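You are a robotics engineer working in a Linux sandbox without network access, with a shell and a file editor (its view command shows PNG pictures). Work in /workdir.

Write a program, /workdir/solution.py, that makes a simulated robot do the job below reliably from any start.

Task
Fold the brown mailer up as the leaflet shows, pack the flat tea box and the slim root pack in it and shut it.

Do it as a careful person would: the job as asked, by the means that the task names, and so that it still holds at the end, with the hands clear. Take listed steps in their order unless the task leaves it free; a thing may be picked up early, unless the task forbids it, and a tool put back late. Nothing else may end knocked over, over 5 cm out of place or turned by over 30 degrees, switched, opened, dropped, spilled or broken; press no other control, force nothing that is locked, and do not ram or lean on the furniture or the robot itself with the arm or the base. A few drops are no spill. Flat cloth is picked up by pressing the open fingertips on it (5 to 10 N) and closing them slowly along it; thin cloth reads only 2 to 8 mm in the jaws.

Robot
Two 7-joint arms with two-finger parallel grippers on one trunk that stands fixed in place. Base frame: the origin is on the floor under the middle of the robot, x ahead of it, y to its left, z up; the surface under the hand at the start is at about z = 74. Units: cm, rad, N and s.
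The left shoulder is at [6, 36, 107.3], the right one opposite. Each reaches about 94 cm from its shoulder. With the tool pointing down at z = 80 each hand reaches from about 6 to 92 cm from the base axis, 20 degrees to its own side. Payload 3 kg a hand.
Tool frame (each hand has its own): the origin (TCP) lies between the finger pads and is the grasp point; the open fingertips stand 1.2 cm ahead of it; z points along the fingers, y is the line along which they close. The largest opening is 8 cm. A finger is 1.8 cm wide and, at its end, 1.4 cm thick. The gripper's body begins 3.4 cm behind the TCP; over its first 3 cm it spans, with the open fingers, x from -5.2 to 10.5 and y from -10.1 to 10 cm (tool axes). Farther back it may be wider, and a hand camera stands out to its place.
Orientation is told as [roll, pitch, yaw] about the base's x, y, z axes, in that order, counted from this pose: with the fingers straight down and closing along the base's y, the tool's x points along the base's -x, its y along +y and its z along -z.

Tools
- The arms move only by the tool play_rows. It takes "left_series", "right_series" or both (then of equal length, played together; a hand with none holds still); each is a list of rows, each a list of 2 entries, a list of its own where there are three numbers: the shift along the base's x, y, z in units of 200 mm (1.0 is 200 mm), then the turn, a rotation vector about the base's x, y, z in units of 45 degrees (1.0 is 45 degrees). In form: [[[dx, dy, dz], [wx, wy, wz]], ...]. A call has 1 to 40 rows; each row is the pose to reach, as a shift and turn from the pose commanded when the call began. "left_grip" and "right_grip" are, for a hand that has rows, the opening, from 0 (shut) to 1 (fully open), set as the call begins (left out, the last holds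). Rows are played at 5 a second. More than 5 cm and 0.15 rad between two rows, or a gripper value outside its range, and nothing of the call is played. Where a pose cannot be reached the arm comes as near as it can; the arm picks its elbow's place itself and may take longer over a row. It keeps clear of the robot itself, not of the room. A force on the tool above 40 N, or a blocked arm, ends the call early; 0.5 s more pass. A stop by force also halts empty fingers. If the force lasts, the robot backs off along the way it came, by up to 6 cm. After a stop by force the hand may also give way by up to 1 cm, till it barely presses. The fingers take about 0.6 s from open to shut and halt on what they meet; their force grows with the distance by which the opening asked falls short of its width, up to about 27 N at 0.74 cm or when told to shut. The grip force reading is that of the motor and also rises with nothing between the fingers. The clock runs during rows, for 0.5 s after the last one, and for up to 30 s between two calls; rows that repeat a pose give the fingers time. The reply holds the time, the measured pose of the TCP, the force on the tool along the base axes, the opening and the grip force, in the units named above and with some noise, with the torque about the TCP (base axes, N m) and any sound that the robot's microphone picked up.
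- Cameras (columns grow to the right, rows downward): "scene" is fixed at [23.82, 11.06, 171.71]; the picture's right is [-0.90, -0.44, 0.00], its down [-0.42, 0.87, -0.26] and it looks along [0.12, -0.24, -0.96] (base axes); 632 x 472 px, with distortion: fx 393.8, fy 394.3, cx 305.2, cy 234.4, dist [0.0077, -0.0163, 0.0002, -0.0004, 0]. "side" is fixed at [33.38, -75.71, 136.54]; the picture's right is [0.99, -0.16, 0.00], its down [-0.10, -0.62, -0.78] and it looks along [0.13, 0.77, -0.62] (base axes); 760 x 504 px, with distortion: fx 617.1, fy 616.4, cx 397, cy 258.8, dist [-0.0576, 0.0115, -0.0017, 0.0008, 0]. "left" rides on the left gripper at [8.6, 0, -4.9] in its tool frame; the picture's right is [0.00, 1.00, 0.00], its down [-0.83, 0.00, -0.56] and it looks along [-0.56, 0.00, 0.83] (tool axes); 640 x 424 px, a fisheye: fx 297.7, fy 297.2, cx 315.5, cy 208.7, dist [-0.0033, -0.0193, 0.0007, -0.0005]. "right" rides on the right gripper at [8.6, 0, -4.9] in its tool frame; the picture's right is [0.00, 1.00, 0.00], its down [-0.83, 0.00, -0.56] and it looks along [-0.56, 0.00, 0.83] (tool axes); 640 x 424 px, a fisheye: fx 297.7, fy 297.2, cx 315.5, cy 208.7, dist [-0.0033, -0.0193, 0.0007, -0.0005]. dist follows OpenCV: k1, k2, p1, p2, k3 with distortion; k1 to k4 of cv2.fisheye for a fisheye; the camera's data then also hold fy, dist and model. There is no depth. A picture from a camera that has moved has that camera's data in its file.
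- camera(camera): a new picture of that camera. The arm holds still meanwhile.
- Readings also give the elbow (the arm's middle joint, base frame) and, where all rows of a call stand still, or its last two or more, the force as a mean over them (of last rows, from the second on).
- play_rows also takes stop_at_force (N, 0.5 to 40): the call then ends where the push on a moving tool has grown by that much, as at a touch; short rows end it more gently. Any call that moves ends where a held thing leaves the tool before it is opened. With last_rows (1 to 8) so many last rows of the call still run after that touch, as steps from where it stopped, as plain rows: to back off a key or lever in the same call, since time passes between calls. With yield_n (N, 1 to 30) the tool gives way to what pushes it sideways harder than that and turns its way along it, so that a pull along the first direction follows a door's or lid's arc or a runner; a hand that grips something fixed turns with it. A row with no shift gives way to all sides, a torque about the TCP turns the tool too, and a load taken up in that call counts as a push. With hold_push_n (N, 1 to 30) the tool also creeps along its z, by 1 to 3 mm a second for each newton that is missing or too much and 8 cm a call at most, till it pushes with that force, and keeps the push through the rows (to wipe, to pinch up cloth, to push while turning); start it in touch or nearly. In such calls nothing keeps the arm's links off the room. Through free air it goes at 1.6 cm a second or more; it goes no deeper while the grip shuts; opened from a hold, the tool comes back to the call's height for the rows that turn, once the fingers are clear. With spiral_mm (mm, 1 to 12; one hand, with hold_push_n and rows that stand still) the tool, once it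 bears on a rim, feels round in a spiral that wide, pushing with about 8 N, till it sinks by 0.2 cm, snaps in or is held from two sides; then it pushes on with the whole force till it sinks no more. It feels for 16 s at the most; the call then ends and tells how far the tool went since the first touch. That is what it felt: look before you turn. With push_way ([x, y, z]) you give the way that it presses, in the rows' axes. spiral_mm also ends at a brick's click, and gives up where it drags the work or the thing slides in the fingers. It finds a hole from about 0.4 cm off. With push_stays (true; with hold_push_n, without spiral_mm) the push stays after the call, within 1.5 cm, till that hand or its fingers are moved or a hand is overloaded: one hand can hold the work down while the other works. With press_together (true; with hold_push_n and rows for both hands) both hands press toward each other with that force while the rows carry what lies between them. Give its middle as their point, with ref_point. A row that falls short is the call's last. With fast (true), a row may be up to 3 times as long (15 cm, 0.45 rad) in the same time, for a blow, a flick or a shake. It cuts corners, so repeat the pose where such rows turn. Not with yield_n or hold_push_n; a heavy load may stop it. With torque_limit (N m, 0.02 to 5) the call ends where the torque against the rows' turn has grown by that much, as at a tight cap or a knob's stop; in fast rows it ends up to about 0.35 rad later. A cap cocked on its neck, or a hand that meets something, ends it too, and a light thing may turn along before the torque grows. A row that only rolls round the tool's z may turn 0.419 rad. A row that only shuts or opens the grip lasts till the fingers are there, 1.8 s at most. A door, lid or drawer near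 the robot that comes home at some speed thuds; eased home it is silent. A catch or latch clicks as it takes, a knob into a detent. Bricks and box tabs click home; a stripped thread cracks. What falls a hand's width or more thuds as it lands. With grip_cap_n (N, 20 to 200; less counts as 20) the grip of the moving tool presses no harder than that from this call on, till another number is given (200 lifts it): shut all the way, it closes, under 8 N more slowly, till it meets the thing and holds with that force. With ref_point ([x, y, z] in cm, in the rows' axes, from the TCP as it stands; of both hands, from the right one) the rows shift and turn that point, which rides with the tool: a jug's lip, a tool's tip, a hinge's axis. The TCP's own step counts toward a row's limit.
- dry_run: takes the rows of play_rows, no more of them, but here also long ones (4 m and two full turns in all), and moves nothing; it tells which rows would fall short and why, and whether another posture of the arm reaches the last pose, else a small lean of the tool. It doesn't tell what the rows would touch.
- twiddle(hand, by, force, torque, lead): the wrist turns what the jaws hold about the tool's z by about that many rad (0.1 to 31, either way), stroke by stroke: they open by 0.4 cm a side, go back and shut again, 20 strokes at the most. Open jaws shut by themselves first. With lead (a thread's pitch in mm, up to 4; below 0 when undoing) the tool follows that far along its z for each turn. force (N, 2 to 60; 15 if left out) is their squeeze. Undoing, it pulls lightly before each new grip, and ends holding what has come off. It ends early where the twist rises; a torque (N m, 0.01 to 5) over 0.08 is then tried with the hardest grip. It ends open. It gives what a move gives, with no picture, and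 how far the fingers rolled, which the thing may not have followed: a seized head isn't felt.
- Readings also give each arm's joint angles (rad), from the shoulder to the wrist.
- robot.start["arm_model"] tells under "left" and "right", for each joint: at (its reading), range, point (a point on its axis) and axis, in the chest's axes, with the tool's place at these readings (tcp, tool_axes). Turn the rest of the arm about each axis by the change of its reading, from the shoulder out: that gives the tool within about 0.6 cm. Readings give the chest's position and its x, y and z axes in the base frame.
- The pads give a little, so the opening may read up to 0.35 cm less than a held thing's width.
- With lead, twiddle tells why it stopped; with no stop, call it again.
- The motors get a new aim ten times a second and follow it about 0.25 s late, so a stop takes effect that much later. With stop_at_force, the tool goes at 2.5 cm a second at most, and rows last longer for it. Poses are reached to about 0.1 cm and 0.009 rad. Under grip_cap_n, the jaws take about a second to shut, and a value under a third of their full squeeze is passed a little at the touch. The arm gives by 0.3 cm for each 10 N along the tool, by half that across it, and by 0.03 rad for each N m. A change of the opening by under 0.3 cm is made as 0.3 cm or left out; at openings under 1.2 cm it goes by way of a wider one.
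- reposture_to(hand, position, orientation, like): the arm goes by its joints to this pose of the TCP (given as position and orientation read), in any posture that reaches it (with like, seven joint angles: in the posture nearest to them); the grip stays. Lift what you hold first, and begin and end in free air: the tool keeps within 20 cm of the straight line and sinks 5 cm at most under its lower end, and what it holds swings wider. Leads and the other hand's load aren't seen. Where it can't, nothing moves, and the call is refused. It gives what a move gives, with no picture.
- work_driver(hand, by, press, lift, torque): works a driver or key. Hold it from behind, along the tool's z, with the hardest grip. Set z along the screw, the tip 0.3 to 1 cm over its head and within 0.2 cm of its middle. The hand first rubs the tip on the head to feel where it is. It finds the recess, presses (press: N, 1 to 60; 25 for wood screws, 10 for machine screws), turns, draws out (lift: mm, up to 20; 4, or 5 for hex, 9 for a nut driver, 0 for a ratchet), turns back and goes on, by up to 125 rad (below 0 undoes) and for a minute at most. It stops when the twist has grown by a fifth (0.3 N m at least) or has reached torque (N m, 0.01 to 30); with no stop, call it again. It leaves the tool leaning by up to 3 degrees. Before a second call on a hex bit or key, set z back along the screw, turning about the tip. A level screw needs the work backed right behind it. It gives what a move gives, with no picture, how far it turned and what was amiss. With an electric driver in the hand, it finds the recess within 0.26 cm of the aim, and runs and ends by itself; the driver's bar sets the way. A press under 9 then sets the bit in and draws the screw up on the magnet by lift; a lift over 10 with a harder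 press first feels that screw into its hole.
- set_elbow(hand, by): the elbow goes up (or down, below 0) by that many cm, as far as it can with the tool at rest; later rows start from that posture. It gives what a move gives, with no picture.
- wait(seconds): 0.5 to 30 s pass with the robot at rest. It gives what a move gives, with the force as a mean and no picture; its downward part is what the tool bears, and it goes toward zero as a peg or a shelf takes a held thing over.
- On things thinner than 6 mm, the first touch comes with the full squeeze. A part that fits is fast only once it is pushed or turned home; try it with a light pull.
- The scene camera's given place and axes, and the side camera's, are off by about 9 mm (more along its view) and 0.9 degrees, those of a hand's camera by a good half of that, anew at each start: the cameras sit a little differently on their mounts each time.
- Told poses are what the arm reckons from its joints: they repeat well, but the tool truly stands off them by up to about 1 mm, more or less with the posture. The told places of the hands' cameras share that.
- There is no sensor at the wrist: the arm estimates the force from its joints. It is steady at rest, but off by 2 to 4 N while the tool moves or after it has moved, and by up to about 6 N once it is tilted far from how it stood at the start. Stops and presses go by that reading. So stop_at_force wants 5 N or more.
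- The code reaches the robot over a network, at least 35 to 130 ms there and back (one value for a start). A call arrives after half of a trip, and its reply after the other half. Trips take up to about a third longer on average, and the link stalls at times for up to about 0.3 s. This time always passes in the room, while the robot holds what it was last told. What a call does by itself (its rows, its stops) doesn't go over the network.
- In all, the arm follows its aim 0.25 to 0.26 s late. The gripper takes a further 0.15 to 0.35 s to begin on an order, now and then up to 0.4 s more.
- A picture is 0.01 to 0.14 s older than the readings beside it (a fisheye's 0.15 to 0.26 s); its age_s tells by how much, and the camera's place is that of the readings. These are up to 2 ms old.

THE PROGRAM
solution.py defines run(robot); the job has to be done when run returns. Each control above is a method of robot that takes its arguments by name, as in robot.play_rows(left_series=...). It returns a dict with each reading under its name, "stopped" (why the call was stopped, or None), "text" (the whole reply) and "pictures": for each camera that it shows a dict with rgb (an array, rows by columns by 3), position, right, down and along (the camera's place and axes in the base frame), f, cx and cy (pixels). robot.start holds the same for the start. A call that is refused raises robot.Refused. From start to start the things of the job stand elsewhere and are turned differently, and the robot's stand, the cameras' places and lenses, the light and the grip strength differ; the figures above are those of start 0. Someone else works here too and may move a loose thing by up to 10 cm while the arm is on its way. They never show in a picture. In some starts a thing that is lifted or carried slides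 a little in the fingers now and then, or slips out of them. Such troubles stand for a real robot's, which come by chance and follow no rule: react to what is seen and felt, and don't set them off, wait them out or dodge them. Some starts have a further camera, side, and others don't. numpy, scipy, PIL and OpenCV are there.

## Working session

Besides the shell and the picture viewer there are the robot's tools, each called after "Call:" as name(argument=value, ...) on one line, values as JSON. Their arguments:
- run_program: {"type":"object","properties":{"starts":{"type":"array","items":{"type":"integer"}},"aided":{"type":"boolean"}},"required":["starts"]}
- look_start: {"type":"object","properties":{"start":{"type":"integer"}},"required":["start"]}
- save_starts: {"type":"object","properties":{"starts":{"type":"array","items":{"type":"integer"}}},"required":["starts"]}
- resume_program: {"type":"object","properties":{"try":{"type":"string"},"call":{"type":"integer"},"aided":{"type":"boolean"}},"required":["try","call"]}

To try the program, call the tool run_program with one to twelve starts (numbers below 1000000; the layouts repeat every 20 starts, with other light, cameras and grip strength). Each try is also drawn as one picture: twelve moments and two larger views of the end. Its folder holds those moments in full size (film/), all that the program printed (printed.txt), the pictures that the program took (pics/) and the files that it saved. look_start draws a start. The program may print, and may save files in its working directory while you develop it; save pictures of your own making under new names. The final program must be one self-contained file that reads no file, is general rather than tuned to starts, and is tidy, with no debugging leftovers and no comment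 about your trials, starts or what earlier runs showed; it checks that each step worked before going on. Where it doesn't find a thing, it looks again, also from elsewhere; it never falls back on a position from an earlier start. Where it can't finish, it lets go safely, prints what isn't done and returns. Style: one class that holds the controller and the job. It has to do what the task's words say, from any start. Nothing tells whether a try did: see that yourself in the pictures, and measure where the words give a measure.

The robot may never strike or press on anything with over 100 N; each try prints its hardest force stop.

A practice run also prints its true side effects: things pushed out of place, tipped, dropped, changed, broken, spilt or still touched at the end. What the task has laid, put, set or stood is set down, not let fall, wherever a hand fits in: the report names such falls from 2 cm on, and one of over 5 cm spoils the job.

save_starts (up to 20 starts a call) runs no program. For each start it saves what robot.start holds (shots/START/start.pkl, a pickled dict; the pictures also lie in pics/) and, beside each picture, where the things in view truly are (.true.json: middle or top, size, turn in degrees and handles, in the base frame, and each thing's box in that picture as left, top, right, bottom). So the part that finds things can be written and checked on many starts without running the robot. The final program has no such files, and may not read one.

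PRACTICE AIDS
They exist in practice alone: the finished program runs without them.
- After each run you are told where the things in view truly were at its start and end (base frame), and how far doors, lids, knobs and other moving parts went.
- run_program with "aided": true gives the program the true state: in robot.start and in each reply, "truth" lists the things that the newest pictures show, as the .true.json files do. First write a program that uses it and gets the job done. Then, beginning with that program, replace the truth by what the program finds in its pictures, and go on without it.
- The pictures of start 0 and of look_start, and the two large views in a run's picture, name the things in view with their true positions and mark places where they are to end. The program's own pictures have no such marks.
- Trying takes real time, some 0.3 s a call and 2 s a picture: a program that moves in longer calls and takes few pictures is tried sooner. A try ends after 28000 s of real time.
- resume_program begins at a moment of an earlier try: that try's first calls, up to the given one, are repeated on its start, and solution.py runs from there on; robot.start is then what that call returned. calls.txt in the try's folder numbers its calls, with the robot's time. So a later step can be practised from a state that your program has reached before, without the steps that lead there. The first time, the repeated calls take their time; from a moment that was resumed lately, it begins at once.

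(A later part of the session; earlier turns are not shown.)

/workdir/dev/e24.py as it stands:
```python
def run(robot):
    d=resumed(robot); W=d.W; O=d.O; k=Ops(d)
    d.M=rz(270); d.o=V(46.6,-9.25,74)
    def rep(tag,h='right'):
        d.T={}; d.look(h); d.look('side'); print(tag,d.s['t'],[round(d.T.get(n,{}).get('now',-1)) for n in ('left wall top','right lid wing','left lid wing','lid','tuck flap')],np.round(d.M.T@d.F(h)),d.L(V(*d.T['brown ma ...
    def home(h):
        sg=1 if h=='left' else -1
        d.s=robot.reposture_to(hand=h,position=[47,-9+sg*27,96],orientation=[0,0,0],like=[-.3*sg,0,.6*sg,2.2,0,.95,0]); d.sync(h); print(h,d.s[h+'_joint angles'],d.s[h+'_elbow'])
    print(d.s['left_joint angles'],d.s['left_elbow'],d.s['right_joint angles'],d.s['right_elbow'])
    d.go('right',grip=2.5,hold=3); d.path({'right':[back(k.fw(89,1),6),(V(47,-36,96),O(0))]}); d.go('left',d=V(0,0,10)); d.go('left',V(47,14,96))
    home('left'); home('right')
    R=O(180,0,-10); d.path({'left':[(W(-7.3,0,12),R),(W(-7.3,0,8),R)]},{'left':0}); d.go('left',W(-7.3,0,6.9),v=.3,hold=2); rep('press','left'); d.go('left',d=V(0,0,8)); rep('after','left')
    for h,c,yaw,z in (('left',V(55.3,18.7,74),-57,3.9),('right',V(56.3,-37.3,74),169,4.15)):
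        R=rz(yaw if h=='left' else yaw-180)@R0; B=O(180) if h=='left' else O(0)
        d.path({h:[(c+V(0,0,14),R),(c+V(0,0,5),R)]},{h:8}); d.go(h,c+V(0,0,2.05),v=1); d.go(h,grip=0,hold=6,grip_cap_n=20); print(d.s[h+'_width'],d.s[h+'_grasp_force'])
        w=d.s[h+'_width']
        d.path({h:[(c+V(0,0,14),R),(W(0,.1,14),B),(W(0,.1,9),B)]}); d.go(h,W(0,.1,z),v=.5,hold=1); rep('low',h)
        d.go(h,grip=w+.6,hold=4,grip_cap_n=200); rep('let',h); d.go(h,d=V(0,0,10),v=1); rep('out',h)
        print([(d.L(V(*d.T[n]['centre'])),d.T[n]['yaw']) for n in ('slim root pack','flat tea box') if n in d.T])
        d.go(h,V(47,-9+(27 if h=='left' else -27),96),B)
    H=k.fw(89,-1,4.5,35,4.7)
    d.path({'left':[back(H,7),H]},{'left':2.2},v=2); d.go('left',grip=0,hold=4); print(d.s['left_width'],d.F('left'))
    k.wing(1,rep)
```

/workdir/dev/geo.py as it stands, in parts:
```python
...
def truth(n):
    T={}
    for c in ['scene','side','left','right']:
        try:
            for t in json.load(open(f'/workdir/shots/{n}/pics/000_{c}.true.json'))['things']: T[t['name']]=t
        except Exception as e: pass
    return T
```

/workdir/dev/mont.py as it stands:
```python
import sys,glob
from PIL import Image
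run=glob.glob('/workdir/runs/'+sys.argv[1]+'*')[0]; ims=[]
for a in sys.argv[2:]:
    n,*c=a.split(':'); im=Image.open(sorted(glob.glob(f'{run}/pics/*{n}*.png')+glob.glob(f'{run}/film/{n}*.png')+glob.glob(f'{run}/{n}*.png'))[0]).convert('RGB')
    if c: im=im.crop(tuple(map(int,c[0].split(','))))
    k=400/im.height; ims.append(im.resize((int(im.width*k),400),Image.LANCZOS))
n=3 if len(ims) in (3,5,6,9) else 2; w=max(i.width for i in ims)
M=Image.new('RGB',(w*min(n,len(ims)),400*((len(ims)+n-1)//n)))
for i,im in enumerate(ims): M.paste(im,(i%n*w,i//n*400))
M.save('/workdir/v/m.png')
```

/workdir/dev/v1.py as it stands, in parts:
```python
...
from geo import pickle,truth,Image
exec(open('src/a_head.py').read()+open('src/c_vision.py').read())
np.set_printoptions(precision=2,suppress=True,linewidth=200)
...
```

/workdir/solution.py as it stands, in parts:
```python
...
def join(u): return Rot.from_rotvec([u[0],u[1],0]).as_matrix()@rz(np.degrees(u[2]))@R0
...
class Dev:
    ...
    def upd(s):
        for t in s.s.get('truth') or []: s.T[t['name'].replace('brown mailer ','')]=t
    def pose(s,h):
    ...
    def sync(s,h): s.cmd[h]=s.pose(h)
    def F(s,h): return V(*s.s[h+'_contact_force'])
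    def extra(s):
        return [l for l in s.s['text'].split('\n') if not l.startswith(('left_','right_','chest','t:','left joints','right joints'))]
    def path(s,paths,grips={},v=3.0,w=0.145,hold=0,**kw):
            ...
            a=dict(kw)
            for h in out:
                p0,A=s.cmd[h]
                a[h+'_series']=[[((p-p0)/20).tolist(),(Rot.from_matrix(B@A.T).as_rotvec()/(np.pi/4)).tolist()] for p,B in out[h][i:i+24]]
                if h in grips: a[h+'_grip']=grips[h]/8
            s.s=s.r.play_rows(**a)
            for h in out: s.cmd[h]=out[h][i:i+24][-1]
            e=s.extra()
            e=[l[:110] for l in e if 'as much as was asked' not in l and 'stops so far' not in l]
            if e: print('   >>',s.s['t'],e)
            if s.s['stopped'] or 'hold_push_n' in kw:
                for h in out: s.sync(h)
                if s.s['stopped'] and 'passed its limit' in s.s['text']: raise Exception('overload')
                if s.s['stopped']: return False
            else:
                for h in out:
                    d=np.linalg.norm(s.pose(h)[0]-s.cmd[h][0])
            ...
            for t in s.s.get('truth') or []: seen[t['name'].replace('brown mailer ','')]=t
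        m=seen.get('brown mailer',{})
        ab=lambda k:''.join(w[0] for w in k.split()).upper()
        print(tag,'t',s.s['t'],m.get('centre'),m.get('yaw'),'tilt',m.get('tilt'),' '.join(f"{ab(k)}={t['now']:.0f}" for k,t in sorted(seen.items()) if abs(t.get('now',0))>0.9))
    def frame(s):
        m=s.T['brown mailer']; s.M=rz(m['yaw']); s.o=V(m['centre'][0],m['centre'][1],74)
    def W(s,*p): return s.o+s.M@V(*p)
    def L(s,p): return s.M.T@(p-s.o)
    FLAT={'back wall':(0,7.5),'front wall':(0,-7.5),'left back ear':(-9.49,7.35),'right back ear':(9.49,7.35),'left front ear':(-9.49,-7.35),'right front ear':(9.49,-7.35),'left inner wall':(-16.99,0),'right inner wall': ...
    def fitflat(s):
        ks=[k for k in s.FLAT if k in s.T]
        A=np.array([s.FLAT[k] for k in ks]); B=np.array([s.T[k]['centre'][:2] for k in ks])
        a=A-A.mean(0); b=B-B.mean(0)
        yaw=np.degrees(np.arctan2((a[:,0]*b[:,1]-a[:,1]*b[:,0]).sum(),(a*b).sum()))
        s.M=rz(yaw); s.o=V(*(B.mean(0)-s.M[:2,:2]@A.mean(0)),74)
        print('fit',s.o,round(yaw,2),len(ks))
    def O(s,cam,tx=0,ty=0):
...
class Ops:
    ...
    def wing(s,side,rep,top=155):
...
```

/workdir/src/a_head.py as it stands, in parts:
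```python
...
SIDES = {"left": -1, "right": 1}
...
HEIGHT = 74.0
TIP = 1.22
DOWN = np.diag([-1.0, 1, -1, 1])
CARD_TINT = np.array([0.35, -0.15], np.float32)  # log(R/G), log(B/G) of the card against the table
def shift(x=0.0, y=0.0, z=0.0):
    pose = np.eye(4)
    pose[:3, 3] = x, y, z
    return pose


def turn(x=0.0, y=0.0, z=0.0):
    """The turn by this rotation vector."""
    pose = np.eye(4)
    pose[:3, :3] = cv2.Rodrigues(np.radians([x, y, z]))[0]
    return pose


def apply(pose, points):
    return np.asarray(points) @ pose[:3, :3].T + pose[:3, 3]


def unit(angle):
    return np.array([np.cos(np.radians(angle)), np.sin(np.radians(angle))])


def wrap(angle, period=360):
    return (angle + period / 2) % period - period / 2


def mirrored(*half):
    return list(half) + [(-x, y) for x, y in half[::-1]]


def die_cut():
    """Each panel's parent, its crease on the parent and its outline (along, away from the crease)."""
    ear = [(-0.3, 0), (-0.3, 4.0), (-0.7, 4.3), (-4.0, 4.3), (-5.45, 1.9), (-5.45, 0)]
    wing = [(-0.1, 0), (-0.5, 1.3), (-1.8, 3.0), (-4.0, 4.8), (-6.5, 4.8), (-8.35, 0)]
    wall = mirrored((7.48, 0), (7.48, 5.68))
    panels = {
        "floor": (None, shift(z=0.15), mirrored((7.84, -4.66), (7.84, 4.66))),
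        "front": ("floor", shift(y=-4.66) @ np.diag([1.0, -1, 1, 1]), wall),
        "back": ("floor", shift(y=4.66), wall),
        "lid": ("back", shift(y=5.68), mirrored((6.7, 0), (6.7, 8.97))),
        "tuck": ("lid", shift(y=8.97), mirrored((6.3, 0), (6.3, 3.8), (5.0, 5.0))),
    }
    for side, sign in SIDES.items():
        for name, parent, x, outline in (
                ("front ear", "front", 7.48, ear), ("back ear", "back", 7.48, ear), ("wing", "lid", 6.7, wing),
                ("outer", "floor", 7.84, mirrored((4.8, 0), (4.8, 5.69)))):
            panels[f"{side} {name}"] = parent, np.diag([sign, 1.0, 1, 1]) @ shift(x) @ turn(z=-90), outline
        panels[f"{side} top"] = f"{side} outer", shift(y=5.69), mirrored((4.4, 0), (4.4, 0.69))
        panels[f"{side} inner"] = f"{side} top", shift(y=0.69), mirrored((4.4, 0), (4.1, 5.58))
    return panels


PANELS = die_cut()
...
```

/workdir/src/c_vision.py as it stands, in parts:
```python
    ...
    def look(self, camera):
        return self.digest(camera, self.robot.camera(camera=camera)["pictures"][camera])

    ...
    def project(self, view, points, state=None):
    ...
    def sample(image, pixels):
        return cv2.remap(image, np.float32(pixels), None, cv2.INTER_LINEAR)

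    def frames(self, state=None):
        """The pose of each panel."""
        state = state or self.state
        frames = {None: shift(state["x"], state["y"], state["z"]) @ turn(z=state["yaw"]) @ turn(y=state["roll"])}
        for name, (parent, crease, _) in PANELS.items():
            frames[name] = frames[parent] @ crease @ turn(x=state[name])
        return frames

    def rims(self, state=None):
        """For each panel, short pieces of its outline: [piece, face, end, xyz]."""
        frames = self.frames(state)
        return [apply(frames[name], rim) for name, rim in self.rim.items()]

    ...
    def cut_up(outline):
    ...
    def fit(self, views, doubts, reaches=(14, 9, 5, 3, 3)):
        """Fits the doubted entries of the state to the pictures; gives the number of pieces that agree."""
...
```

View /workdir/v/m.png

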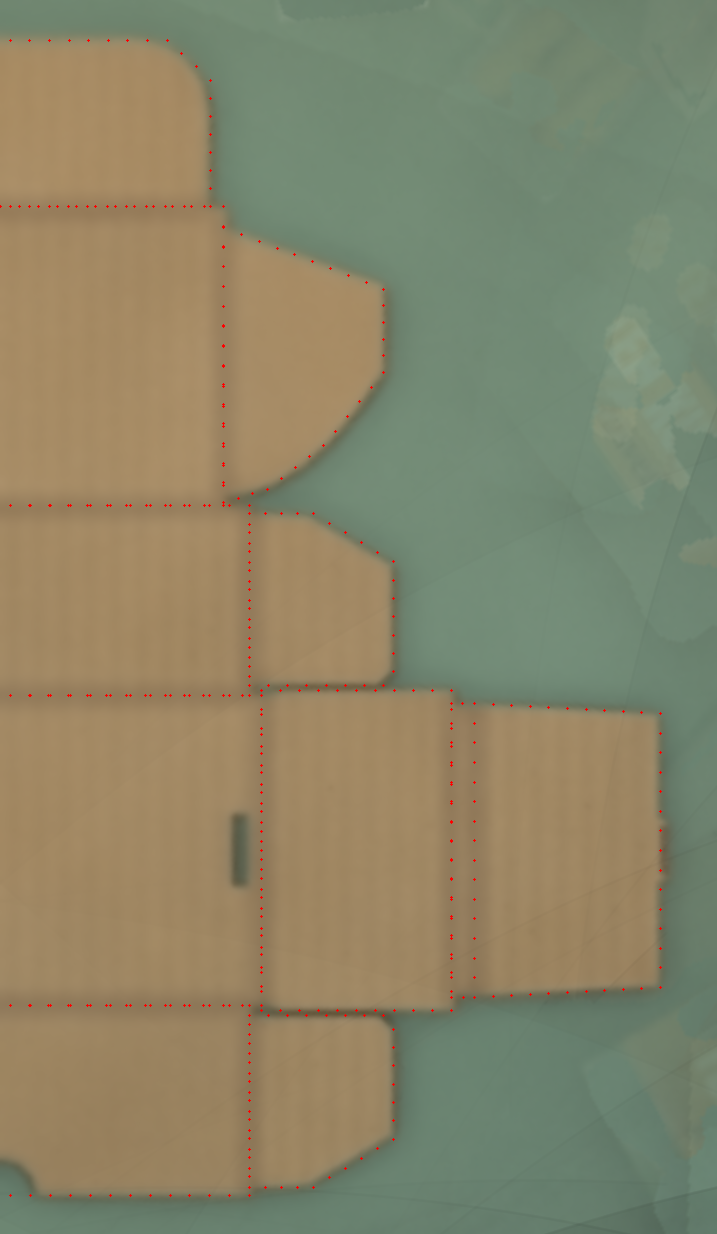

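```bash
cd /workdir && python3 - <<'E'
s=open('src/a_head.py').read()
s=s.replace('''    wall = mirrored((7.48, 0), (7.48, 5.68))
''','')
s=s.replace('''np.diag([1.0, -1, 1, 1]), wall),''','''np.diag([1.0, -1, 1, 1]),
                  mirrored((7.48, 0), (7.48, 5.68), (1.05, 5.68), (0.55, 4.8))),''')
s=s.replace('shift(y=4.66), wall)','shift(y=4.66), mirrored((7.48, 0), (7.48, 5.68)))')
s=s.replace('mirrored((6.3, 0), (6.3, 3.8), (5.0, 5.0))','mirrored((6.3, 0), (6.3, 3.0), (5.7, 4.3), (4.4, 5.0))')
s=s.replace('mirrored((4.4, 0), (4.1, 5.58))','mirrored((4.4, 0), (4.1, 5.58))')
open('src/a_head.py','w').write(s)
E
cat > src/b_motion.py <<'E'
    def __init__(self, robot):
        self.robot = robot
        self.reading = robot.start
        self.aim = {hand: self.pose(hand) for hand in SIDES}
        self.clicked = False
        self.table_tint = {}
        self.rim = {name: self.cut_up(outline) for name, (_, _, outline) in PANELS.items()}
        mounts = [(camera, i) for camera in ("scene", *SIDES) for i in range(6)]
        self.state = dict.fromkeys([*PANELS, *mounts, "y", "roll"], 0.0) | {"x": 45.0, "z": HEIGHT, "yaw": -90.0}
        self.bench = None

    # ---------------------------------------------------------------- moving

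    def pose(self, hand):
        vector = Rotation.from_euler("xyz", self.reading[f"{hand}_orientation"]).as_rotvec(degrees=True)
        return shift(*self.reading[f"{hand}_position"]) @ turn(*vector) @ DOWN

    def width(self, hand):
        return self.reading[f"{hand}_width"]

    @property
    def box(self):
        return self.frames()[None]

    @box.setter
    def box(self, pose):
        self.state.update(x=pose[0, 3], y=pose[1, 3], yaw=np.degrees(np.arctan2(pose[1, 0], pose[0, 0])))

    def at(self, hand, point, camera, ahead=0.0, lean=0.0, tool=(0, 0, 0), frame=None):
        """The pose that puts a point of the tool on a point of the mailer, mirrored for the left hand.

        The hand's camera stands out toward the bearing `camera` (0 is outward, 90 toward the lid);
        the hand then leans outward by `lean` and toward the front wall by `ahead`.
        """
        sign = SIDES[hand]
        local = shift(*point) @ turn(x=ahead) @ turn(y=lean) @ turn(z=camera + 180) @ DOWN @ shift(*-np.array(tool))
        return (self.box if frame is None else frame) @ np.diag([sign, 1, 1, 1]) @ local @ np.diag([1, sign, 1, 1])

    @staticmethod
    def split(hand, pose):
        """A pose as place, lean and yaw, the yaw within the one turn that the wrist has."""
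        axis = np.cross([0, 0, -1], pose[:3, 2])
        size = np.linalg.norm(axis)
        lean = axis / max(size, 1e-9) * np.degrees(np.arctan2(size, -pose[2, 2]))
        upright = turn(*-lean) @ pose @ DOWN
        middle = np.degrees(np.arctan2(pose[1, 3] + 36 * SIDES[hand], pose[0, 3] - 6)) - 45
        yaw = middle + wrap(np.degrees(np.arctan2(upright[1, 0], upright[0, 0])) - middle)
        return np.array([*pose[:3, 3], *lean[:2], yaw])

    def rows(self, paths, step):
        """Cuts the hands' paths into rows of equal count, none longer than a step."""
        rows = {hand: [self.aim[hand]] for hand in paths}
        for index in range(max(map(len, paths.values()))):
            legs, count = {}, 1
            for hand, path in paths.items():
                start = self.split(hand, rows[hand][-1])
                change = self.split(hand, path[min(index, len(path) - 1)]) - start
                legs[hand] = start, change
                count = max(count, np.linalg.norm(change[:3]) / step, (np.hypot(*change[3:5]) + abs(change[5])) / 8.3)
            for hand, (start, change) in legs.items():
                for row in np.linspace(start, start + change, int(np.ceil(count - 1e-6)) + 1)[1:]:
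                    rows[hand].append(shift(*row[:3]) @ turn(*row[3:5]) @ turn(z=row[5]) @ DOWN)
        return {hand: path[1:] for hand, path in rows.items()}

    def series(self, hand, rows):
        start = self.aim[hand]
        return [[((row[:3, 3] - start[:3, 3]) / 20).tolist(),
                 (Rotation.from_matrix(row[:3, :3] @ start[:3, :3].T).as_rotvec(degrees=True) / 45).tolist()]
                for row in rows]

    def move(self, paths, grips=None, step=3.0, rest=0.0, **options):
        """Moves the hands through their poses and rests there; False if a touch or a loss ended it."""
        rows = {hand: path + path[-1:] * round(5 * rest) for hand, path in self.rows(paths, step).items()}
        options.update({f"{hand}_grip": opening / 8 for hand, opening in (grips or {}).items()})
        for first in range(0, max(map(len, rows.values())), 40):
            part = {hand: path[first:first + 40] for hand, path in rows.items()}
            self.reading = self.robot.play_rows(
                **{f"{hand}_series": self.series(hand, path) for hand, path in part.items()}, **options)
            self.clicked |= "click" in self.reading["text"]
            for hand, path in part.items():
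                short = np.linalg.norm((self.pose(hand) - path[-1])[:3, 3]) > 1.6
                self.aim[hand] = self.pose(hand) if short or self.reading["stopped"] or "hold_push_n" in options else path[-1]
            if "passed its limit" in self.reading["text"]:
                raise RuntimeError("a hand met something hard")
            if self.reading["stopped"]:
                return False
            if any(np.linalg.norm((self.aim[hand] - path[-1])[:3, 3]) > 1.6 for hand, path in part.items()):
                raise RuntimeError("an arm did not reach its place")
        return True

    def go(self, hand, *path, grip=None, **options):
        return self.move({hand: path or [self.aim[hand]]}, None if grip is None else {hand: grip}, **options)

    def rise(self, hand, by, **options):
        return self.go(hand, shift(z=by) @ self.aim[hand], **options)

    def back_off(self, hand, by, **options):
        return self.go(hand, self.aim[hand] @ shift(z=-by), **options)

    def park(self, hand):
        """Takes a free hand to its own side, in the arm's easiest posture."""
        sign = SIDES[hand]
        self.reading = self.robot.reposture_to(hand=hand, position=[42, -40 * sign, HEIGHT + 27],
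                                               orientation=[0, 0, 0], like=[0.3 * sign, -0.4, -0.3 * sign, 2.6, 0, 0.95, 0])
        self.aim[hand] = self.pose(hand)

    def press_down(self, hand, pose, force):
        """Sets the shut fingers on the card from just above and leaves them pressing on it."""
        self.go(hand, shift(z=9) @ pose, shift(z=0.6) @ pose, grip=0)
        if self.rise(hand, -1.8, step=0.3, stop_at_force=8):
            raise RuntimeError("there is nothing to hold down")
        self.go(hand, rest=1.2, hold_push_n=force, push_way=[0, 0, -1], push_stays=True)
E
cat >> src/c_vision.py <<'E'

    def ground(self, view, layer, height=0.0):
        """A layer of a picture as a map of the table."""
        return self.sample(view[layer], self.project(view, GRID + [0, 0, height]))

    def search(self, view, spread=180):
        """Puts the mailer's model where it covers the most card and the least table."""
        evidence = np.float32(self.ground(view, "card") > 0.6) - self.ground(view, "table")
        evidence = cv2.resize(evidence, None, fx=0.5, fy=0.5, interpolation=cv2.INTER_AREA)
        evidence = cv2.copyMakeBorder(evidence, 70, 70, 70, 70, cv2.BORDER_CONSTANT)
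        eye, best = self.eye(view)[:3, 3], []
        for yaw in self.state["yaw"] + np.arange(-spread, spread, 4):
            shadow = np.zeros((141, 141), np.float32)
            for rim in self.rims({**self.state, "yaw": yaw}):
                rays = rim[:, 0, 0] - eye
                spots = (eye + rays * (HEIGHT - eye[2]) / rays[:, 2:])[:, :2] - [self.state["x"], self.state["y"]]
                cv2.fillPoly(shadow, [np.rint(spots / (2 * CELL) + 70).astype(np.int32, order="C")], 1)
            _, score, _, (column, row) = cv2.minMaxLoc(cv2.matchTemplate(evidence, shadow, cv2.TM_CCORR))
            best.append((score - shadow.sum() / 4, *GRID[2 * row, 2 * column, :2], yaw))
        self.state.update(zip(("x", "y", "yaw"), max(best)[1:]))

    def find_edge(self, bare):
        """The frame of the table's near edge on a map of bare table: x along it, y onto the table."""
        bare = cv2.morphologyEx(np.uint8(bare), cv2.MORPH_OPEN, np.ones((5, 5), np.uint8))
        rows = np.flatnonzero(bare.any(1))
        points = GRID[rows, bare[rows].argmax(1), :2] - [CELL / 2, 0]
        lines = [np.polyfit(points[[a, b], 1], points[[a, b], 0], 1)
                 for a in range(0, len(points), 12) for b in range(a + 60, len(points), 12)]
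        near = max((np.abs(np.polyval(line, points[:, 1]) - points[:, 0]) < 0.4 for line in lines), key=np.sum)
        slope, x = np.polyfit(points[near, 1], points[near, 0], 1)
        return shift(x, 0, HEIGHT) @ turn(z=-90 - np.degrees(np.arctan(slope)))
E
python3 - <<'E'
s=open('/workdir/src/a_head.py').read()
s=s.replace('''DOWN = np''','''CELL = 0.25
GRID = np.dstack(np.meshgrid(np.arange(10, 90, CELL), np.arange(-60, 60, CELL), HEIGHT))
PLACE = {"x": 3, "y": 3, "yaw": 8}
DOWN = np''')
open('/workdir/src/a_head.py','w').write(s)
E
cat > src/d_job.py <<'E'

    # ---------------------------------------------------------------- the flat blank

    def survey(self):
        """Finds the blank, sets the cameras right on it and finds the table's edge."""
        for hand in SIDES:
            self.park(hand)
        views = [self.look("scene")]
        self.search(views[0])
        self.fit(views, PLACE)
        middle = shift(*apply(self.box, [0, 4, 0])) @ turn(z=-90)
        for hand in SIDES:
            for point, camera, lean in (((12, -3, 25), -90, 0), ((3, 0, 25), -10, -15), ((2, -2, 13), 25, 0)):
                self.go(hand, self.at(hand, point, camera, lean=lean, frame=middle), rest=0.6)
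                views.append(self.look(hand))
            self.rise(hand, 10)
            self.park(hand)
        self.fit(views, PLACE | {(camera, i): 0.8 for camera in ("scene", *SIDES) for i in range(6)}, (20, 14, 9, 5, 3, 3))
        self.bench = self.find_edge(np.max([self.ground(view, "table") for view in views[1:]], 0) > 0.5)
        return views

    def notch(self, hand, box, play=0.35):
        """Where the shut fingers stand on the table in the notch between a back ear and a wing."""
        level = self.at(hand, (0, 0, 0), -90, frame=self.bench)
        mirror = np.diag([SIDES[hand], 1, 1, 1])
        normals = np.array([[0.517, 0.856, 0], [0.774, -0.633, 0]])
        reach = np.abs(normals @ (box @ mirror)[:3, :3].T @ level[:3, :2]) @ [0.9, 1.4]
        x, y = np.linalg.solve(normals[:, :2], np.array([13.5, -0.18]) + reach + play)
        level[:3, 3] = apply(box @ mirror, [x, y, TIP + 0.06])
        return level

    def slide(self, goal):
        """Cages the blank between the fingers of both hands and slides it to a new place."""
        start, change = self.box, goal @ np.linalg.inv(self.box)
        yaw = np.degrees(np.arctan2(change[1, 0], change[0, 0]))
        way = [shift(*(goal - start)[:3, 3] * min(1, 1.4 * part)) @ start @ turn(z=yaw * part) for part in np.linspace(0, 1, 11)]
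        self.move({hand: [shift(z=up) @ self.notch(hand, start, 0.7) for up in (12, 1.2)] for hand in SIDES}, dict.fromkeys(SIDES, 0))
        self.move({hand: [self.notch(hand, start, 0.7)] for hand in SIDES}, step=0.3, rest=0.2)
        self.note("down")
        self.move({hand: [self.notch(hand, box) for box in way] for hand in SIDES}, step=0.8)
        self.note("slid")
        self.move({hand: [shift(z=2) @ self.aim[hand], self.at(hand, (17, -3, 22), -80, frame=goal)] for hand in SIDES}, dict.fromkeys(SIDES, 8), rest=0.6)
        self.box = goal
        self.fit([self.look(hand) for hand in SIDES], PLACE)
        self.note("seen")

    def fold_front(self):
        """Holds the floor down and wedges the overhanging front wall up and well past upright."""
        self.press_down("left", self.at("left", (0, 2.3, 1.8), 90, -33), 25)

        def finger(y, z, ahead):
            return self.at("right", (2.8, y, z), -90, ahead, tool=(-0.9, 0, TIP))

        def wedge(angle, ahead, under=1.8, gap=0.0):
            y, z = (5.68 + gap) * unit(180 - angle) + under * unit(ahead - 90)
            return finger(y - 4.66, z, ahead)

        def arc(angle):
            y, z = 4.3 * unit(180 - angle)
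            return finger(y - 4.66, z + 0.15, 33)

        self.go("right", shift(z=8) @ wedge(0, 18, gap=0.5), grip=0)
        for ahead in (33, 30, 27, 24, 22, 20, 18):
            r = self.robot.dry_run(right_series=self.series("right", [wedge(0, ahead, -1, 0.7), wedge(0, ahead, gap=0.7)]))
            print(ahead, str(r.get('right hand would fall short'))[:90])
            if not r.get('right hand would fall short'):
                break
        self.go("right", wedge(0, ahead, -2, 0.4))
        self.go("right", wedge(0, ahead, gap=0.4), wedge(0, ahead), step=0.6)
        self.go("right", *[wedge(angle, np.interp(angle, [15, 57], [ahead, 33]), np.interp(angle, [0, 57], [1.8, 1.4])) for angle in range(4, 57, 4)])
        self.note("57", "right")
        self.go("right", *[arc(angle) for angle in range(64, 143, 6)], rest=4)
        self.note("142", "right")
        self.go("right", *[arc(angle) for angle in range(130, 49, -10)], shift(z=8) @ arc(50))
        self.state["front"] = 79
        self.note("rest", "right")
E
cat > dev/debug.py <<'E'


import pickle, traceback
np.set_printoptions(precision=2, suppress=True, linewidth=200)
class Spy:
    def __init__(s, r): s.r = r; s.log = []; s.start = r.start; s.Refused = r.Refused; s.truth = {}; s.n = 0
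    def __getattr__(s, k):
        def f(**a):
            o = getattr(s.r, k)(**a); s.n += 1
            for t in o.get('truth') or []: s.truth[t['name'].replace('brown mailer ', '')] = t
            if 'left_joint angles' in o and k != 'dry_run':
                s.log.append({'n': s.n, **{q: v for q, v in o.items() if q not in ('pictures', 'truth', 'text')}})
                e = [l[:150] for l in o['text'].split('\n') if not l.startswith(('left_', 'right_', 'chest', 't:', 'left joints', 'right joints')) and 'as much as was asked' not in l and 'stops so far' not in l]
                if e: print('  >>', s.n, o['t'], e)
            return o
        return f
AB = {'front wall': 'f', 'back wall': 'b', 'lid': 'l', 'tuck flap': 't'}
for _s in SIDES:
    for _k, _a in (('front ear', 'fe'), ('back ear', 'be'), ('outer wall', 'o'), ('wall top', 'p'), ('inner wall', 'i'), ('lid wing', 'w')): AB[f'{_s} {_k}'] = _s[0].upper() + _a
class Debug(MailerPacker):
    quiet = ()
    def __init__(s, robot):
        super().__init__(Spy(robot)); s.shown = {}
    def note(s, tag, *cams):
        if s.quiet is True or tag in s.quiet: return
        for c in cams: s.robot.camera(camera=c)
        T, s.robot.truth = s.robot.truth, {}
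        out = f"{s.robot.n} {tag}"; m = T.get('brown mailer')
        if m:
            e = apply(np.linalg.inv(s.box), m['centre']); out += f" e({e[0]:.2f},{e[1]:.2f},{wrap(m['yaw']-s.state['yaw']):.1f})" + (f" tilt{m['tilt']}" if m['tilt'] else '')
        for k, a in AB.items():
            if k in T and abs(T[k]['now'] - s.shown.get(k, 0)) > 1.5: s.shown[k] = T[k]['now']; out += f" {a}{T[k]['now']:.0f}"
        for h in SIDES:
            F = s.box[:3, :3].T @ s.reading[h + '_contact_force']
            if np.linalg.norm(F) > 6.5: out += f" F{h[0]}({F[0]:.0f},{F[1]:.0f},{F[2]:.0f})"
        print(out)
    def keep(s, tag=''):
        print('KEEP', tag, s.robot.n, s.reading['t'])
        pickle.dump({k: v for k, v in s.__dict__.items() if k not in ('robot', 'rim', 'reading')}, open(f'keep_{tag}.pkl', 'wb'))
def run(robot):
    if KEPT: robot.start = {**robot.start, **robot.wait(seconds=0.5)}
    d = Debug(robot)
    if KEPT: d.__dict__.update(pickle.loads(KEPT)); d.robot.n = N0 + 1
    try: trial(d)
    except Exception: print(traceback.format_exc()[-700:])
    pickle.dump(d.robot.log, open('log.pkl', 'wb'))
E
cat > mk.py <<'E'
#!/usr/bin/env python3
"""mk.py [trial.py [RUN tag N]] : no args = final program"""
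import sys,glob
s=''.join(open(f).read() for f in sorted(glob.glob('/workdir/src/*.py')))
a=sys.argv[1:]
if a:
    s+=open('/workdir/dev/debug.py').read()+open(a[0]).read()
    s+='\nKEPT=%r\nN0=%s\n'%((open(glob.glob(f'/workdir/runs/{a[1]}*/**/keep_{a[2]}.pkl',recursive=True)[0],'rb').read(),a[3]) if len(a)>1 else (None,0))
open('/workdir/solution.py','w').write(s); compile(s,'s','exec')
E
chmod +x mk.py
cat > dev/t1.py <<'E'
def trial(d):
    d.survey(); T=dict(d.robot.truth); d.note('survey')
    print(d.bench[:2,3],np.degrees(np.arctan2(d.bench[1,0],d.bench[0,0]))+90)
    x=np.mean([apply(np.linalg.inv(d.bench),T[k]['centre'])[0] for k in ('flat tea box','slim root pack')])
    d.bench=d.bench@shift(x)
    goal=d.bench@shift(0,8.8); d.slide(goal); print('off goal',(np.linalg.inv(goal)@d.box)[:2,[0,3]].ravel())
    d.keep('slid')
    d.fold_front(); d.keep('front')
E
./mk.py dev/t1.py
```

```text
(no output)
```

Call:
run_program(starts=[14,3], aided=true)

```text
start 14: the program ran to its end; ended at 82 s after 43 calls; force stops 0; side effects: parcel is still touched; picture: runs/047_start14/film.png
truly, at the start (base frame, cm): brown mailer middle [44.5, -4.6, 74.1], turned -162.0 degrees; flat tea box middle [35.3, -33.4, 74.8], turned -31.0 degrees; brown mailer inside top [44.6, -5.0, 74.3], turned -162.0 degrees; slim root pack middle [41.2, 25.3, 74.8], turned -9.0 degrees; brown mailer tuck flap middle [51.3, -25.3, 74.1], turned to -0.0 degrees (shut 90.0, open 0.0); brown mailer lid middle [49.1, -18.7, 74.1], turned to -0.0 degrees (shut 90.0, open 0.0); brown mailer left lid wing middle [57.4, -16.0, 74.1], turned to 0.0 degrees (shut 90.0, open 0.0); brown mailer right lid wing middle [40.8, -21.4, 74.1], turned to 0.0 degrees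 (shut 90.0, open 0.0); brown mailer back wall middle [46.8, -11.8, 74.1], turned to -0.0 degrees (shut 90.0, open 0.0); muslin middle [51.0, -44.6, 75.8], its own corners [[60.2, -46.0, 74.5], [56.2, -39.3, 74.1], [43.1, -38.1, 74.1], [47.8, -54.3, 74.1]], 23% lying open; brown mailer left back ear middle [55.8, -8.7, 74.1], turned to 0.0 degrees (shut 90.0, open 0.0); leaflet middle [73.8, 2.2, 87.3], turned -77.0 degrees; brown mailer right back ear middle [37.8, -14.5, 74.1], turned to 0.0 degrees (shut 90.0, open 0.0); brown mailer left outer wall middle [54.7, -1.3, 74.1], turned to -0.0 degrees (shut 90.0, open 0.0); brown mailer left wall top middle [57.7, -0.3, 74.1], turned to -0.0 degrees (shut 90.0, open 0.0); brown mailer left inner wall middle [60.7, 0.6, 74.1], turned to -0.0 degrees (shut 90.0, open 0.0)
truly, at the end (base frame, cm): brown mailer middle [34.3, -4.4, 74.1], turned -93.0 degrees; flat tea box middle [35.3, -33.4, 74.8], turned -31.0 degrees; brown mailer inside top [34.7, -4.4, 74.3], turned -93.0 degrees; slim root pack middle [41.2, 25.3, 74.8], turned -9.0 degrees; brown mailer back wall middle [41.8, -4.7, 74.2], turned to 0.2 degrees (shut 90.0, open 0.0); brown mailer front wall middle [29.1, -4.1, 76.9], turned to 79.5 degrees (shut 90.0, open 0.0); brown mailer left back ear middle [42.0, 4.8, 74.2], turned to 0.0 degrees (shut 90.0, open 0.0); brown mailer right back ear middle [41.2, -14.2, 74.2], turned to 0.0 degrees (shut 90.0, open 0.0); brown mailer left outer wall middle [34.8, 6.3, 74.2], turned to 0.0 degrees (shut 90.0, open 0.0); brown mailer right outer wall middle [33.8, -15.1, 74.2], turned to 0.0 degrees (shut 90.0, open 0.0); brown mailer left front ear middle [29.5, 5.3, 76.8], turned to -0.7 degrees (shut 90.0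, open 0.0); brown mailer right front ear middle [28.7, -13.6, 76.8], turned to -0.7 degrees (shut 90.0, open 0.0); brown mailer lid middle [49.1, -5.1, 74.2], turned to 0.0 degrees (shut 90.0, open 0.0); brown mailer left wall top middle [34.9, 9.5, 74.2], turned to 0.0 degrees (shut 90.0, open 0.0); brown mailer right wall top middle [33.6, -18.3, 74.2], turned to 0.0 degrees (shut 90.0, open 0.0); brown mailer left lid wing middle [49.5, 3.7, 74.2], turned to 0.0 degrees (shut 90.0, open 0.0)
truly, parts that move: brown mailer tuck flap turns from 90 (shut) to 0 (open) degrees: -0 at the start, -0 to -0 on the way, -0 at the end; brown mailer lid turns from 90 (shut) to 0 (open) degrees: -0 at the start, -0 to -0 on the way, 0 at the end; brown mailer left lid wing turns from 90 (shut) to 0 (open) degrees: 0 at the start, 0 to 0 on the way, 0 at the end; brown mailer right lid wing turns from 90 (shut) to 0 (open) degrees: 0 at the start, 0 to 0 on the way, -0 at the end; brown mailer back wall turns from 90 (shut) to 0 (open) degrees: -0 at the start, -0 to 0.2 on the way, 0.2 at the end; brown mailer left back ear turns from 90 (shut) to 0 (open) degrees: 0 at the start, 0 to 0 on the way, 0 at the end; brown mailer right back ear turns from 90 (shut) to 0 (open) degrees: 0 at the start, 0 to 0 on the way, 0 at the end; brown mailer left outer wall turns from 90 (shut) to 0 (open) degrees: -0 at the start, -0 to -0 on the way, 0 at the end
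19 survey e(0.00,0.00,0.0)
[24.79  0.  ] -0.1790067486871152
21 down e(0.00,0.00,0.0)
22 slid e(9.71,-3.46,69.0)
25 seen e(0.06,0.04,-0.2)
off goal [ 1.    0.2  -0.05  0.59]
KEEP slid 25 50.5
33 row 2 (row 2: the arm would meet the robot's body; short by 2.8 cm and 0.0 rad; no clear p
30 row 2 (row 2: the arm would meet the robot's body; short by 2.2 cm and 0.0 rad; no clear p
27 row 2 (row 2: the arm would meet the robot's body; short by 1.4 cm and 0.0 rad; no clear p
24 row 2 (row 2: the arm would meet the robot's body; short by 0.8 cm and 0.0 rad; no clear p
22 row 2 (row 2: the arm would meet the robot's body; short by 0.4 cm and 0.0 rad; no clear p
20 None
39 57 e(0.16,0.04,-0.2) f55 Fl(-5,-1,24)
41 142 e(0.15,0.14,-0.2) f139 Lfe-9 Rfe-9 Fl(-4,-1,24) Fr(-1,-4,6)
43 rest e(0.15,0.14,-0.2) f80 Lfe-1 Rfe-1 Fl(-4,-1,25)
KEEP front 43 81.4

start 3: the program ran to its end; ended at 79 s after 40 calls; force stops 0; side effects: parcel is still touched; picture: runs/047_start3/film.png
truly, at the start (base frame, cm): brown mailer middle [49.5, 6.9, 74.1], turned -18.0 degrees; flat tea box middle [47.6, -12.0, 74.8], turned -146.0 degrees; brown mailer inside top [49.7, 7.3, 74.3], turned -18.0 degrees; slim root pack middle [39.8, 36.9, 74.8], turned 113.0 degrees; muslin middle [61.8, -27.7, 75.8], its own corners [[71.1, -28.2, 74.5], [66.5, -22.0, 74.1], [53.3, -22.0, 74.1], [59.5, -37.7, 74.1]], 23% lying open; brown mailer right front ear middle [56.2, -3.1, 74.1], turned to -0.0 degrees (shut 90.0, open 0.0); brown mailer left lid wing middle [45.9, 23.7, 74.1], turned to 0.0 degrees (shut 90.0, open 0.0); brown mailer tuck flap middle [56.4, 27.6, 74.1], turned to -0.0 degrees (shut 90.0, open 0.0); brown mailer front wall middle [47.2, -0.2, 74.1],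 turned to 0.0 degrees (shut 90.0, open 0.0); brown mailer lid middle [54.2, 21.0, 74.1], turned to -0.0 degrees (shut 90.0, open 0.0); brown mailer right wall top middle [62.7, 2.5, 74.1], turned to -0.0 degrees (shut 90.0, open 0.0); brown mailer right outer wall middle [59.7, 3.5, 74.1], turned to -0.0 degrees (shut 90.0, open 0.0); brown mailer right inner wall middle [65.7, 1.5, 74.1], turned to -0.0 degrees (shut 90.0, open 0.0); brown mailer left back ear middle [42.9, 16.8, 74.1], turned to 0.0 degrees (shut 90.0, open 0.0); brown mailer back wall middle [51.9, 14.0, 74.1], turned to -0.0 degrees (shut 90.0, open 0.0); brown mailer right lid wing middle [62.5, 18.2, 74.1], turned to 0.0 degrees (shut 90.0, open 0.0)
truly, at the end (base frame, cm): brown mailer middle [40.5, 10.2, 74.1], turned -80.0 degrees; flat tea box middle [42.4, -15.3, 74.8], turned -109.0 degrees; brown mailer inside top [40.8, 10.3, 74.3], turned -80.0 degrees; slim root pack middle [39.8, 36.9, 74.8], turned 113.0 degrees; brown mailer back wall middle [47.9, 11.5, 74.2], turned to 0.2 degrees (shut 90.0, open 0.0); brown mailer front wall middle [35.3, 9.3, 76.9], turned to 78.9 degrees (shut 90.0, open 0.0); brown mailer right back ear middle [49.3, 2.2, 74.2], turned to 0.0 degrees (shut 90.0, open 0.0); brown mailer left back ear middle [46.0, 20.9, 74.2], turned to 0.0 degrees (shut 90.0, open 0.0); brown mailer right outer wall middle [42.3, -0.3, 74.2], turned to 0.0 degrees (shut 90.0, open 0.0); brown mailer left outer wall middle [38.6, 20.8, 74.2], turned to 0.0 degrees (shut 90.0, open 0.0); brown mailer right front ear middle [37.0, 0.0, 76.8], turned to -0.8 degrees (shut 90.0, open 0.0); brown mailer left front ear middle [33.7, 18.7, 76.8], turned to -0.8 degrees (shut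 90.0, open 0.0); brown mailer lid middle [55.1, 12.8, 74.2], turned to 0.0 degrees (shut 90.0, open 0.0); brown mailer right wall top middle [42.9, -3.4, 74.2], turned to 0.0 degrees (shut 90.0, open 0.0); brown mailer left wall top middle [38.0, 23.9, 74.2], turned to 0.0 degrees (shut 90.0, open 0.0); brown mailer right lid wing middle [56.6, 4.2, 74.2], turned to -0.0 degrees (shut 90.0, open 0.0)
truly, parts that move: brown mailer right front ear turns from 90 (shut) to 0 (open) degrees: -0 at the start, -7.5 to -0 on the way, -0.8 at the end; brown mailer left lid wing turns from 90 (shut) to 0 (open) degrees: 0 at the start, 0 to 0 on the way, 0 at the end; brown mailer tuck flap turns from 90 (shut) to 0 (open) degrees: -0 at the start, -0 to -0 on the way, -0 at the end; brown mailer front wall turns from 90 (shut) to 0 (open) degrees: 0 at the start, 0 to 138.3 on the way, 78.9 at the end; brown mailer lid turns from 90 (shut) to 0 (open) degrees: -0 at the start, -0 to -0 on the way, 0 at the end; brown mailer right wall top turns from 90 (shut) to 0 (open) degrees: -0 at the start, -0 to -0 on the way, 0 at the end; brown mailer right outer wall turns from 90 (shut) to 0 (open) degrees: -0 at the start, -0 to -0 on the way, 0 at the end; brown mailer right inner wall turns from 90 (shut) to 0 (open) degrees: -0 at the start, -0 to -0 on the way, -0 at the end
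19 survey e(-0.04,0.04,0.2)
[32.91  0.  ] 4.908442074760856
21 down e(-0.04,0.04,0.2)
22 slid e(-9.94,0.38,-61.8)
25 seen e(-0.08,0.03,0.2)
off goal [ 1.    1.93  0.09 -0.68]
KEEP slid 25 47.8
33 row 2 (row 2: the arm would meet the robot's body; short by 2.3 cm and 0.0 rad; no clear p
30 row 2 (row 2: the arm would meet the robot's body; short by 1.2 cm and 0.0 rad; no clear p
27 None
36 57 e(0.05,0.21,0.2) f53 Fl(-1,-4,26) Fr(-2,-7,-1)
38 142 e(0.05,0.21,0.2) f138 Lfe-8 Rfe-8 Fl(-1,-4,25) Fr(-0,-5,8)
40 rest e(0.06,0.31,0.2) f79 Lfe-1 Rfe-1 Fl(-0,-4,25)
KEEP front 40 78.9
```

View /workdir/runs/047_start3/film.png

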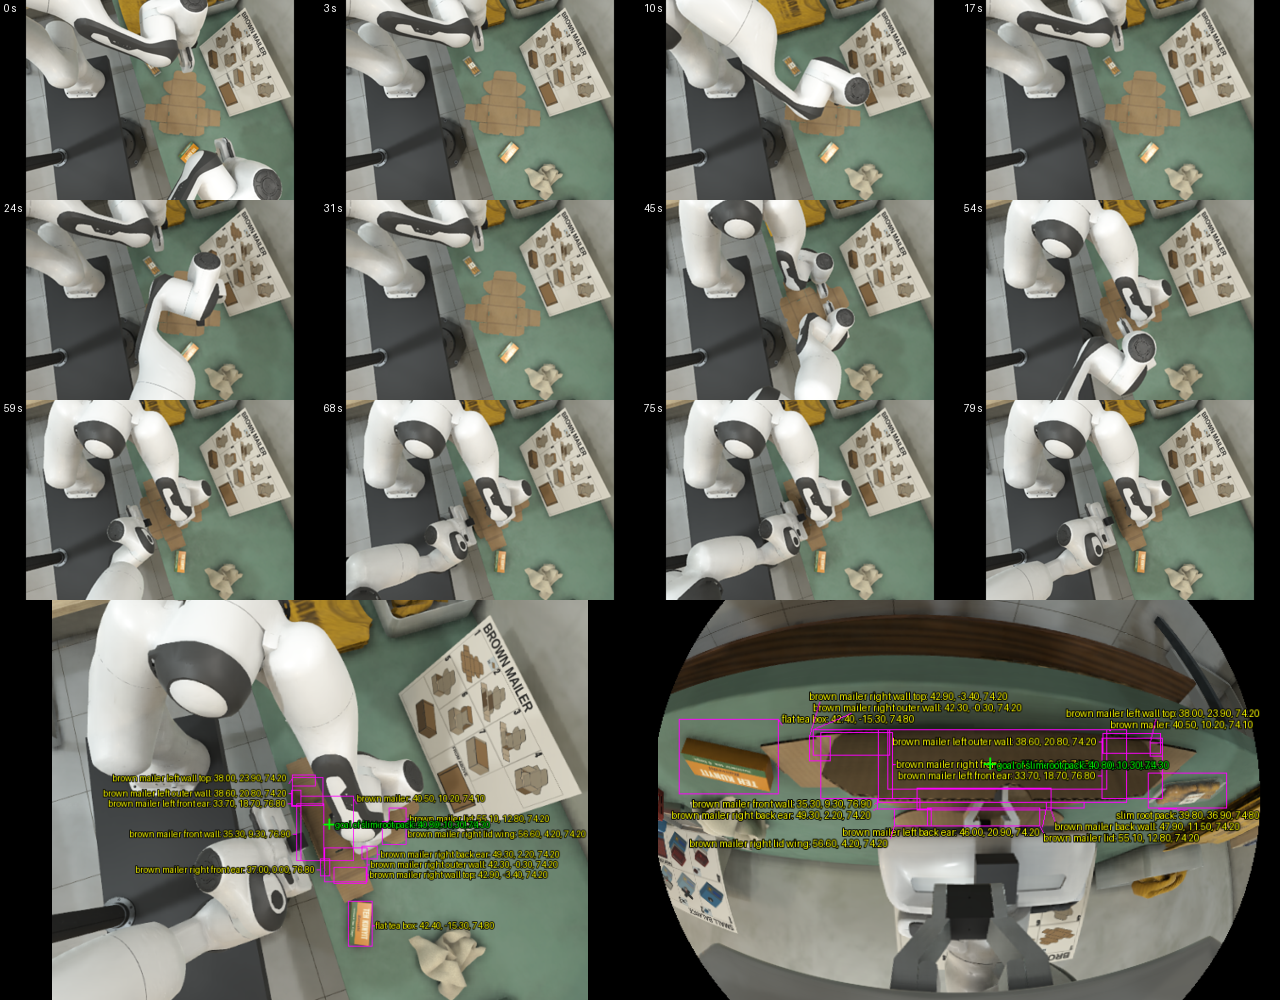

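```bash
cd /workdir && ls runs/047_start3 runs/047_start3/pics | tr '\n' ' '; python3 - <<'E'
import pickle,glob
for r in ('3','14'):
  for e in pickle.load(open(glob.glob(f'runs/047_start{r}/**/log.pkl',recursive=True)[0],'rb')):
    if e['n'] in (2,21,22,33,34,36,37): print(e['n'],*[e[h+k] for h in ('left','right') for k in ('_position','_contact_force','_joint angles')])
E
python3 dev/mont.py 047_start3 _scene 024_left 025_right 005_left 007_left 009_left
```

```text
runs/047_start3: calls.txt film film.png keep_front.pkl keep_slid.pkl log.pkl pics printed.txt solution.py  runs/047_start3/pics: 000_left.json 000_left.png 000_right.json 000_right.png 000_scene.json 000_scene.png 000_side.json 000_side.png 003_scene.json 003_scene.png 005_left.json 005_left.png 008_left.json 008_left.png 010_left.json 010_left.png 015_right.json 015_right.png 018_right.json 018_right.png 020_right.json 020_right.png 030_left.json 030_left.png 031_right.json 031_right.png 045_right.json 045_right.png 048_right.json 048_right.png 050_right.json 050_right.png 2 [42.0, 39.94, 100.97] [0.0, 0.4, -2.2] [-0.23, -0.499, 0.124, 2.735, 0.075, 0.904, -0.169] [41.97, -40.03, 101.01] [-0.3, 2.4, 1.8] [0.164, -0.518, -0.283, 2.735, -0.171, 0.911, 0.023]
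21 [42.11, 21.21, 75.28] [0.1, 0.1, -1.4] [0.138, 0.387, 0.134, 2.67, -0.513, 0.098, 0.859] [64.33, 13.76, 75.31] [-0.8, -0.4, 1.4] [0.667, 1.157, 0.065, 1.059, -0.073, 0.929, 0.646]
22 [50.77, 24.46, 75.3] [-0.4, -0.1, -1.2] [-0.047, 0.482, 0.22, 2.454, -0.436, 0.237, 0.658] [52.65, 1.76, 75.31] [0.5, 1.8, -1.1] [0.614, 0.689, 0.061, 1.983, -0.086, 0.473, 0.648]
33 [42.54, 10.52, 75.76] [-6.8, 1.1, 24.2] [0.127, 0.585, 0.356, 2.208, 0.185, 0.86, -2.651] [27.81, 5.24, 76.41] [-2.2, -1.2, -0.1] [1.96, 0.658, -0.853, 2.489, -0.96, -0.075, 2.068]
34 [42.55, 10.51, 75.76] [-6.6, 1.0, 24.1] [0.127, 0.585, 0.356, 2.208, 0.185, 0.86, -2.651] [29.95, 5.52, 73.04] [-2.8, 2.1, 0.6] [1.904, 0.808, -0.81, 2.436, -0.778, -0.173, 1.944]
37 [42.73, 10.47, 75.74] [-3.6, 0.2, 24.8] [0.127, 0.586, 0.356, 2.206, 0.183, 0.857, -2.651] [37.93, 6.98, 77.57] [-5.0, -0.5, 8.4] [1.854, 0.792, -0.874, 2.391, -0.55, -0.159, 1.628]
2 [41.99, 39.95, 100.98] [0.4, -0.5, 0.8] [-0.23, -0.501, 0.124, 2.735, 0.073, 0.908, -0.171] [41.99, -40.05, 100.98] [0.5, 0.8, -0.8] [0.166, -0.518, -0.284, 2.735, -0.176, 0.913, 0.023]
21 [59.37, -11.61, 75.25] [0.0, -1.7, 2.4] [0.449, 1.007, 0.354, 1.419, -0.428, 0.792, 0.948] [36.9, -18.96, 75.29] [-0.5, 1.6, 0.6] [0.485, 0.339, 0.0, 2.806, -0.077, -0.007, 0.564]
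22 [44.68, 7.32, 75.27] [0.1, -0.9, 1.4] [0.244, 0.527, 0.305, 2.381, -0.553, 0.297, 1.04] [44.6, -15.42, 75.27] [-1.6, 0.9, 0.6] [0.45, 0.431, 0.026, 2.552, -0.068, 0.155, 0.543]
36 [36.56, -4.41, 75.77] [-2.9, 4.9, 25.4] [0.288, 0.738, 0.524, 2.018, 0.03, 0.904, -2.443] [21.29, -6.34, 76.82] [1.1, 1.8, 1.8] [-0.929, -0.552, 2.571, 2.726, 1.497, -0.056, 0.255]
37 [36.57, -4.42, 75.77] [-2.7, 5.5, 25.7] [0.288, 0.738, 0.524, 2.018, 0.03, 0.904, -2.443] [22.98, -6.44, 73.15] [-1.0, 2.6, 1.3] [-0.806, -0.813, 2.45, 2.599, 1.869, 0.155, -0.037]Traceback (most recent call last):
  File "/workdir/dev/mont.py", line 5, in <module>
    n,*c=a.split(':'); im=Image.open(sorted(glob.glob(f'{run}/pics/*{n}*.png')+glob.glob(f'{run}/film/{n}*.png')+glob.glob(f'{run}/{n}*.png'))[0]).convert('RGB')
                                     ~~~~~~~~~~~~~~~~~~~~~~~~~~~~~~~~~~~~~~~~~~~~~~~~~~~~~~~~~~~~~~~~~~~~~~~~~~~~~~~~~~~~~~~~~~~~~~~~~~~~~~~~~^^^
IndexError: list index out of range
```

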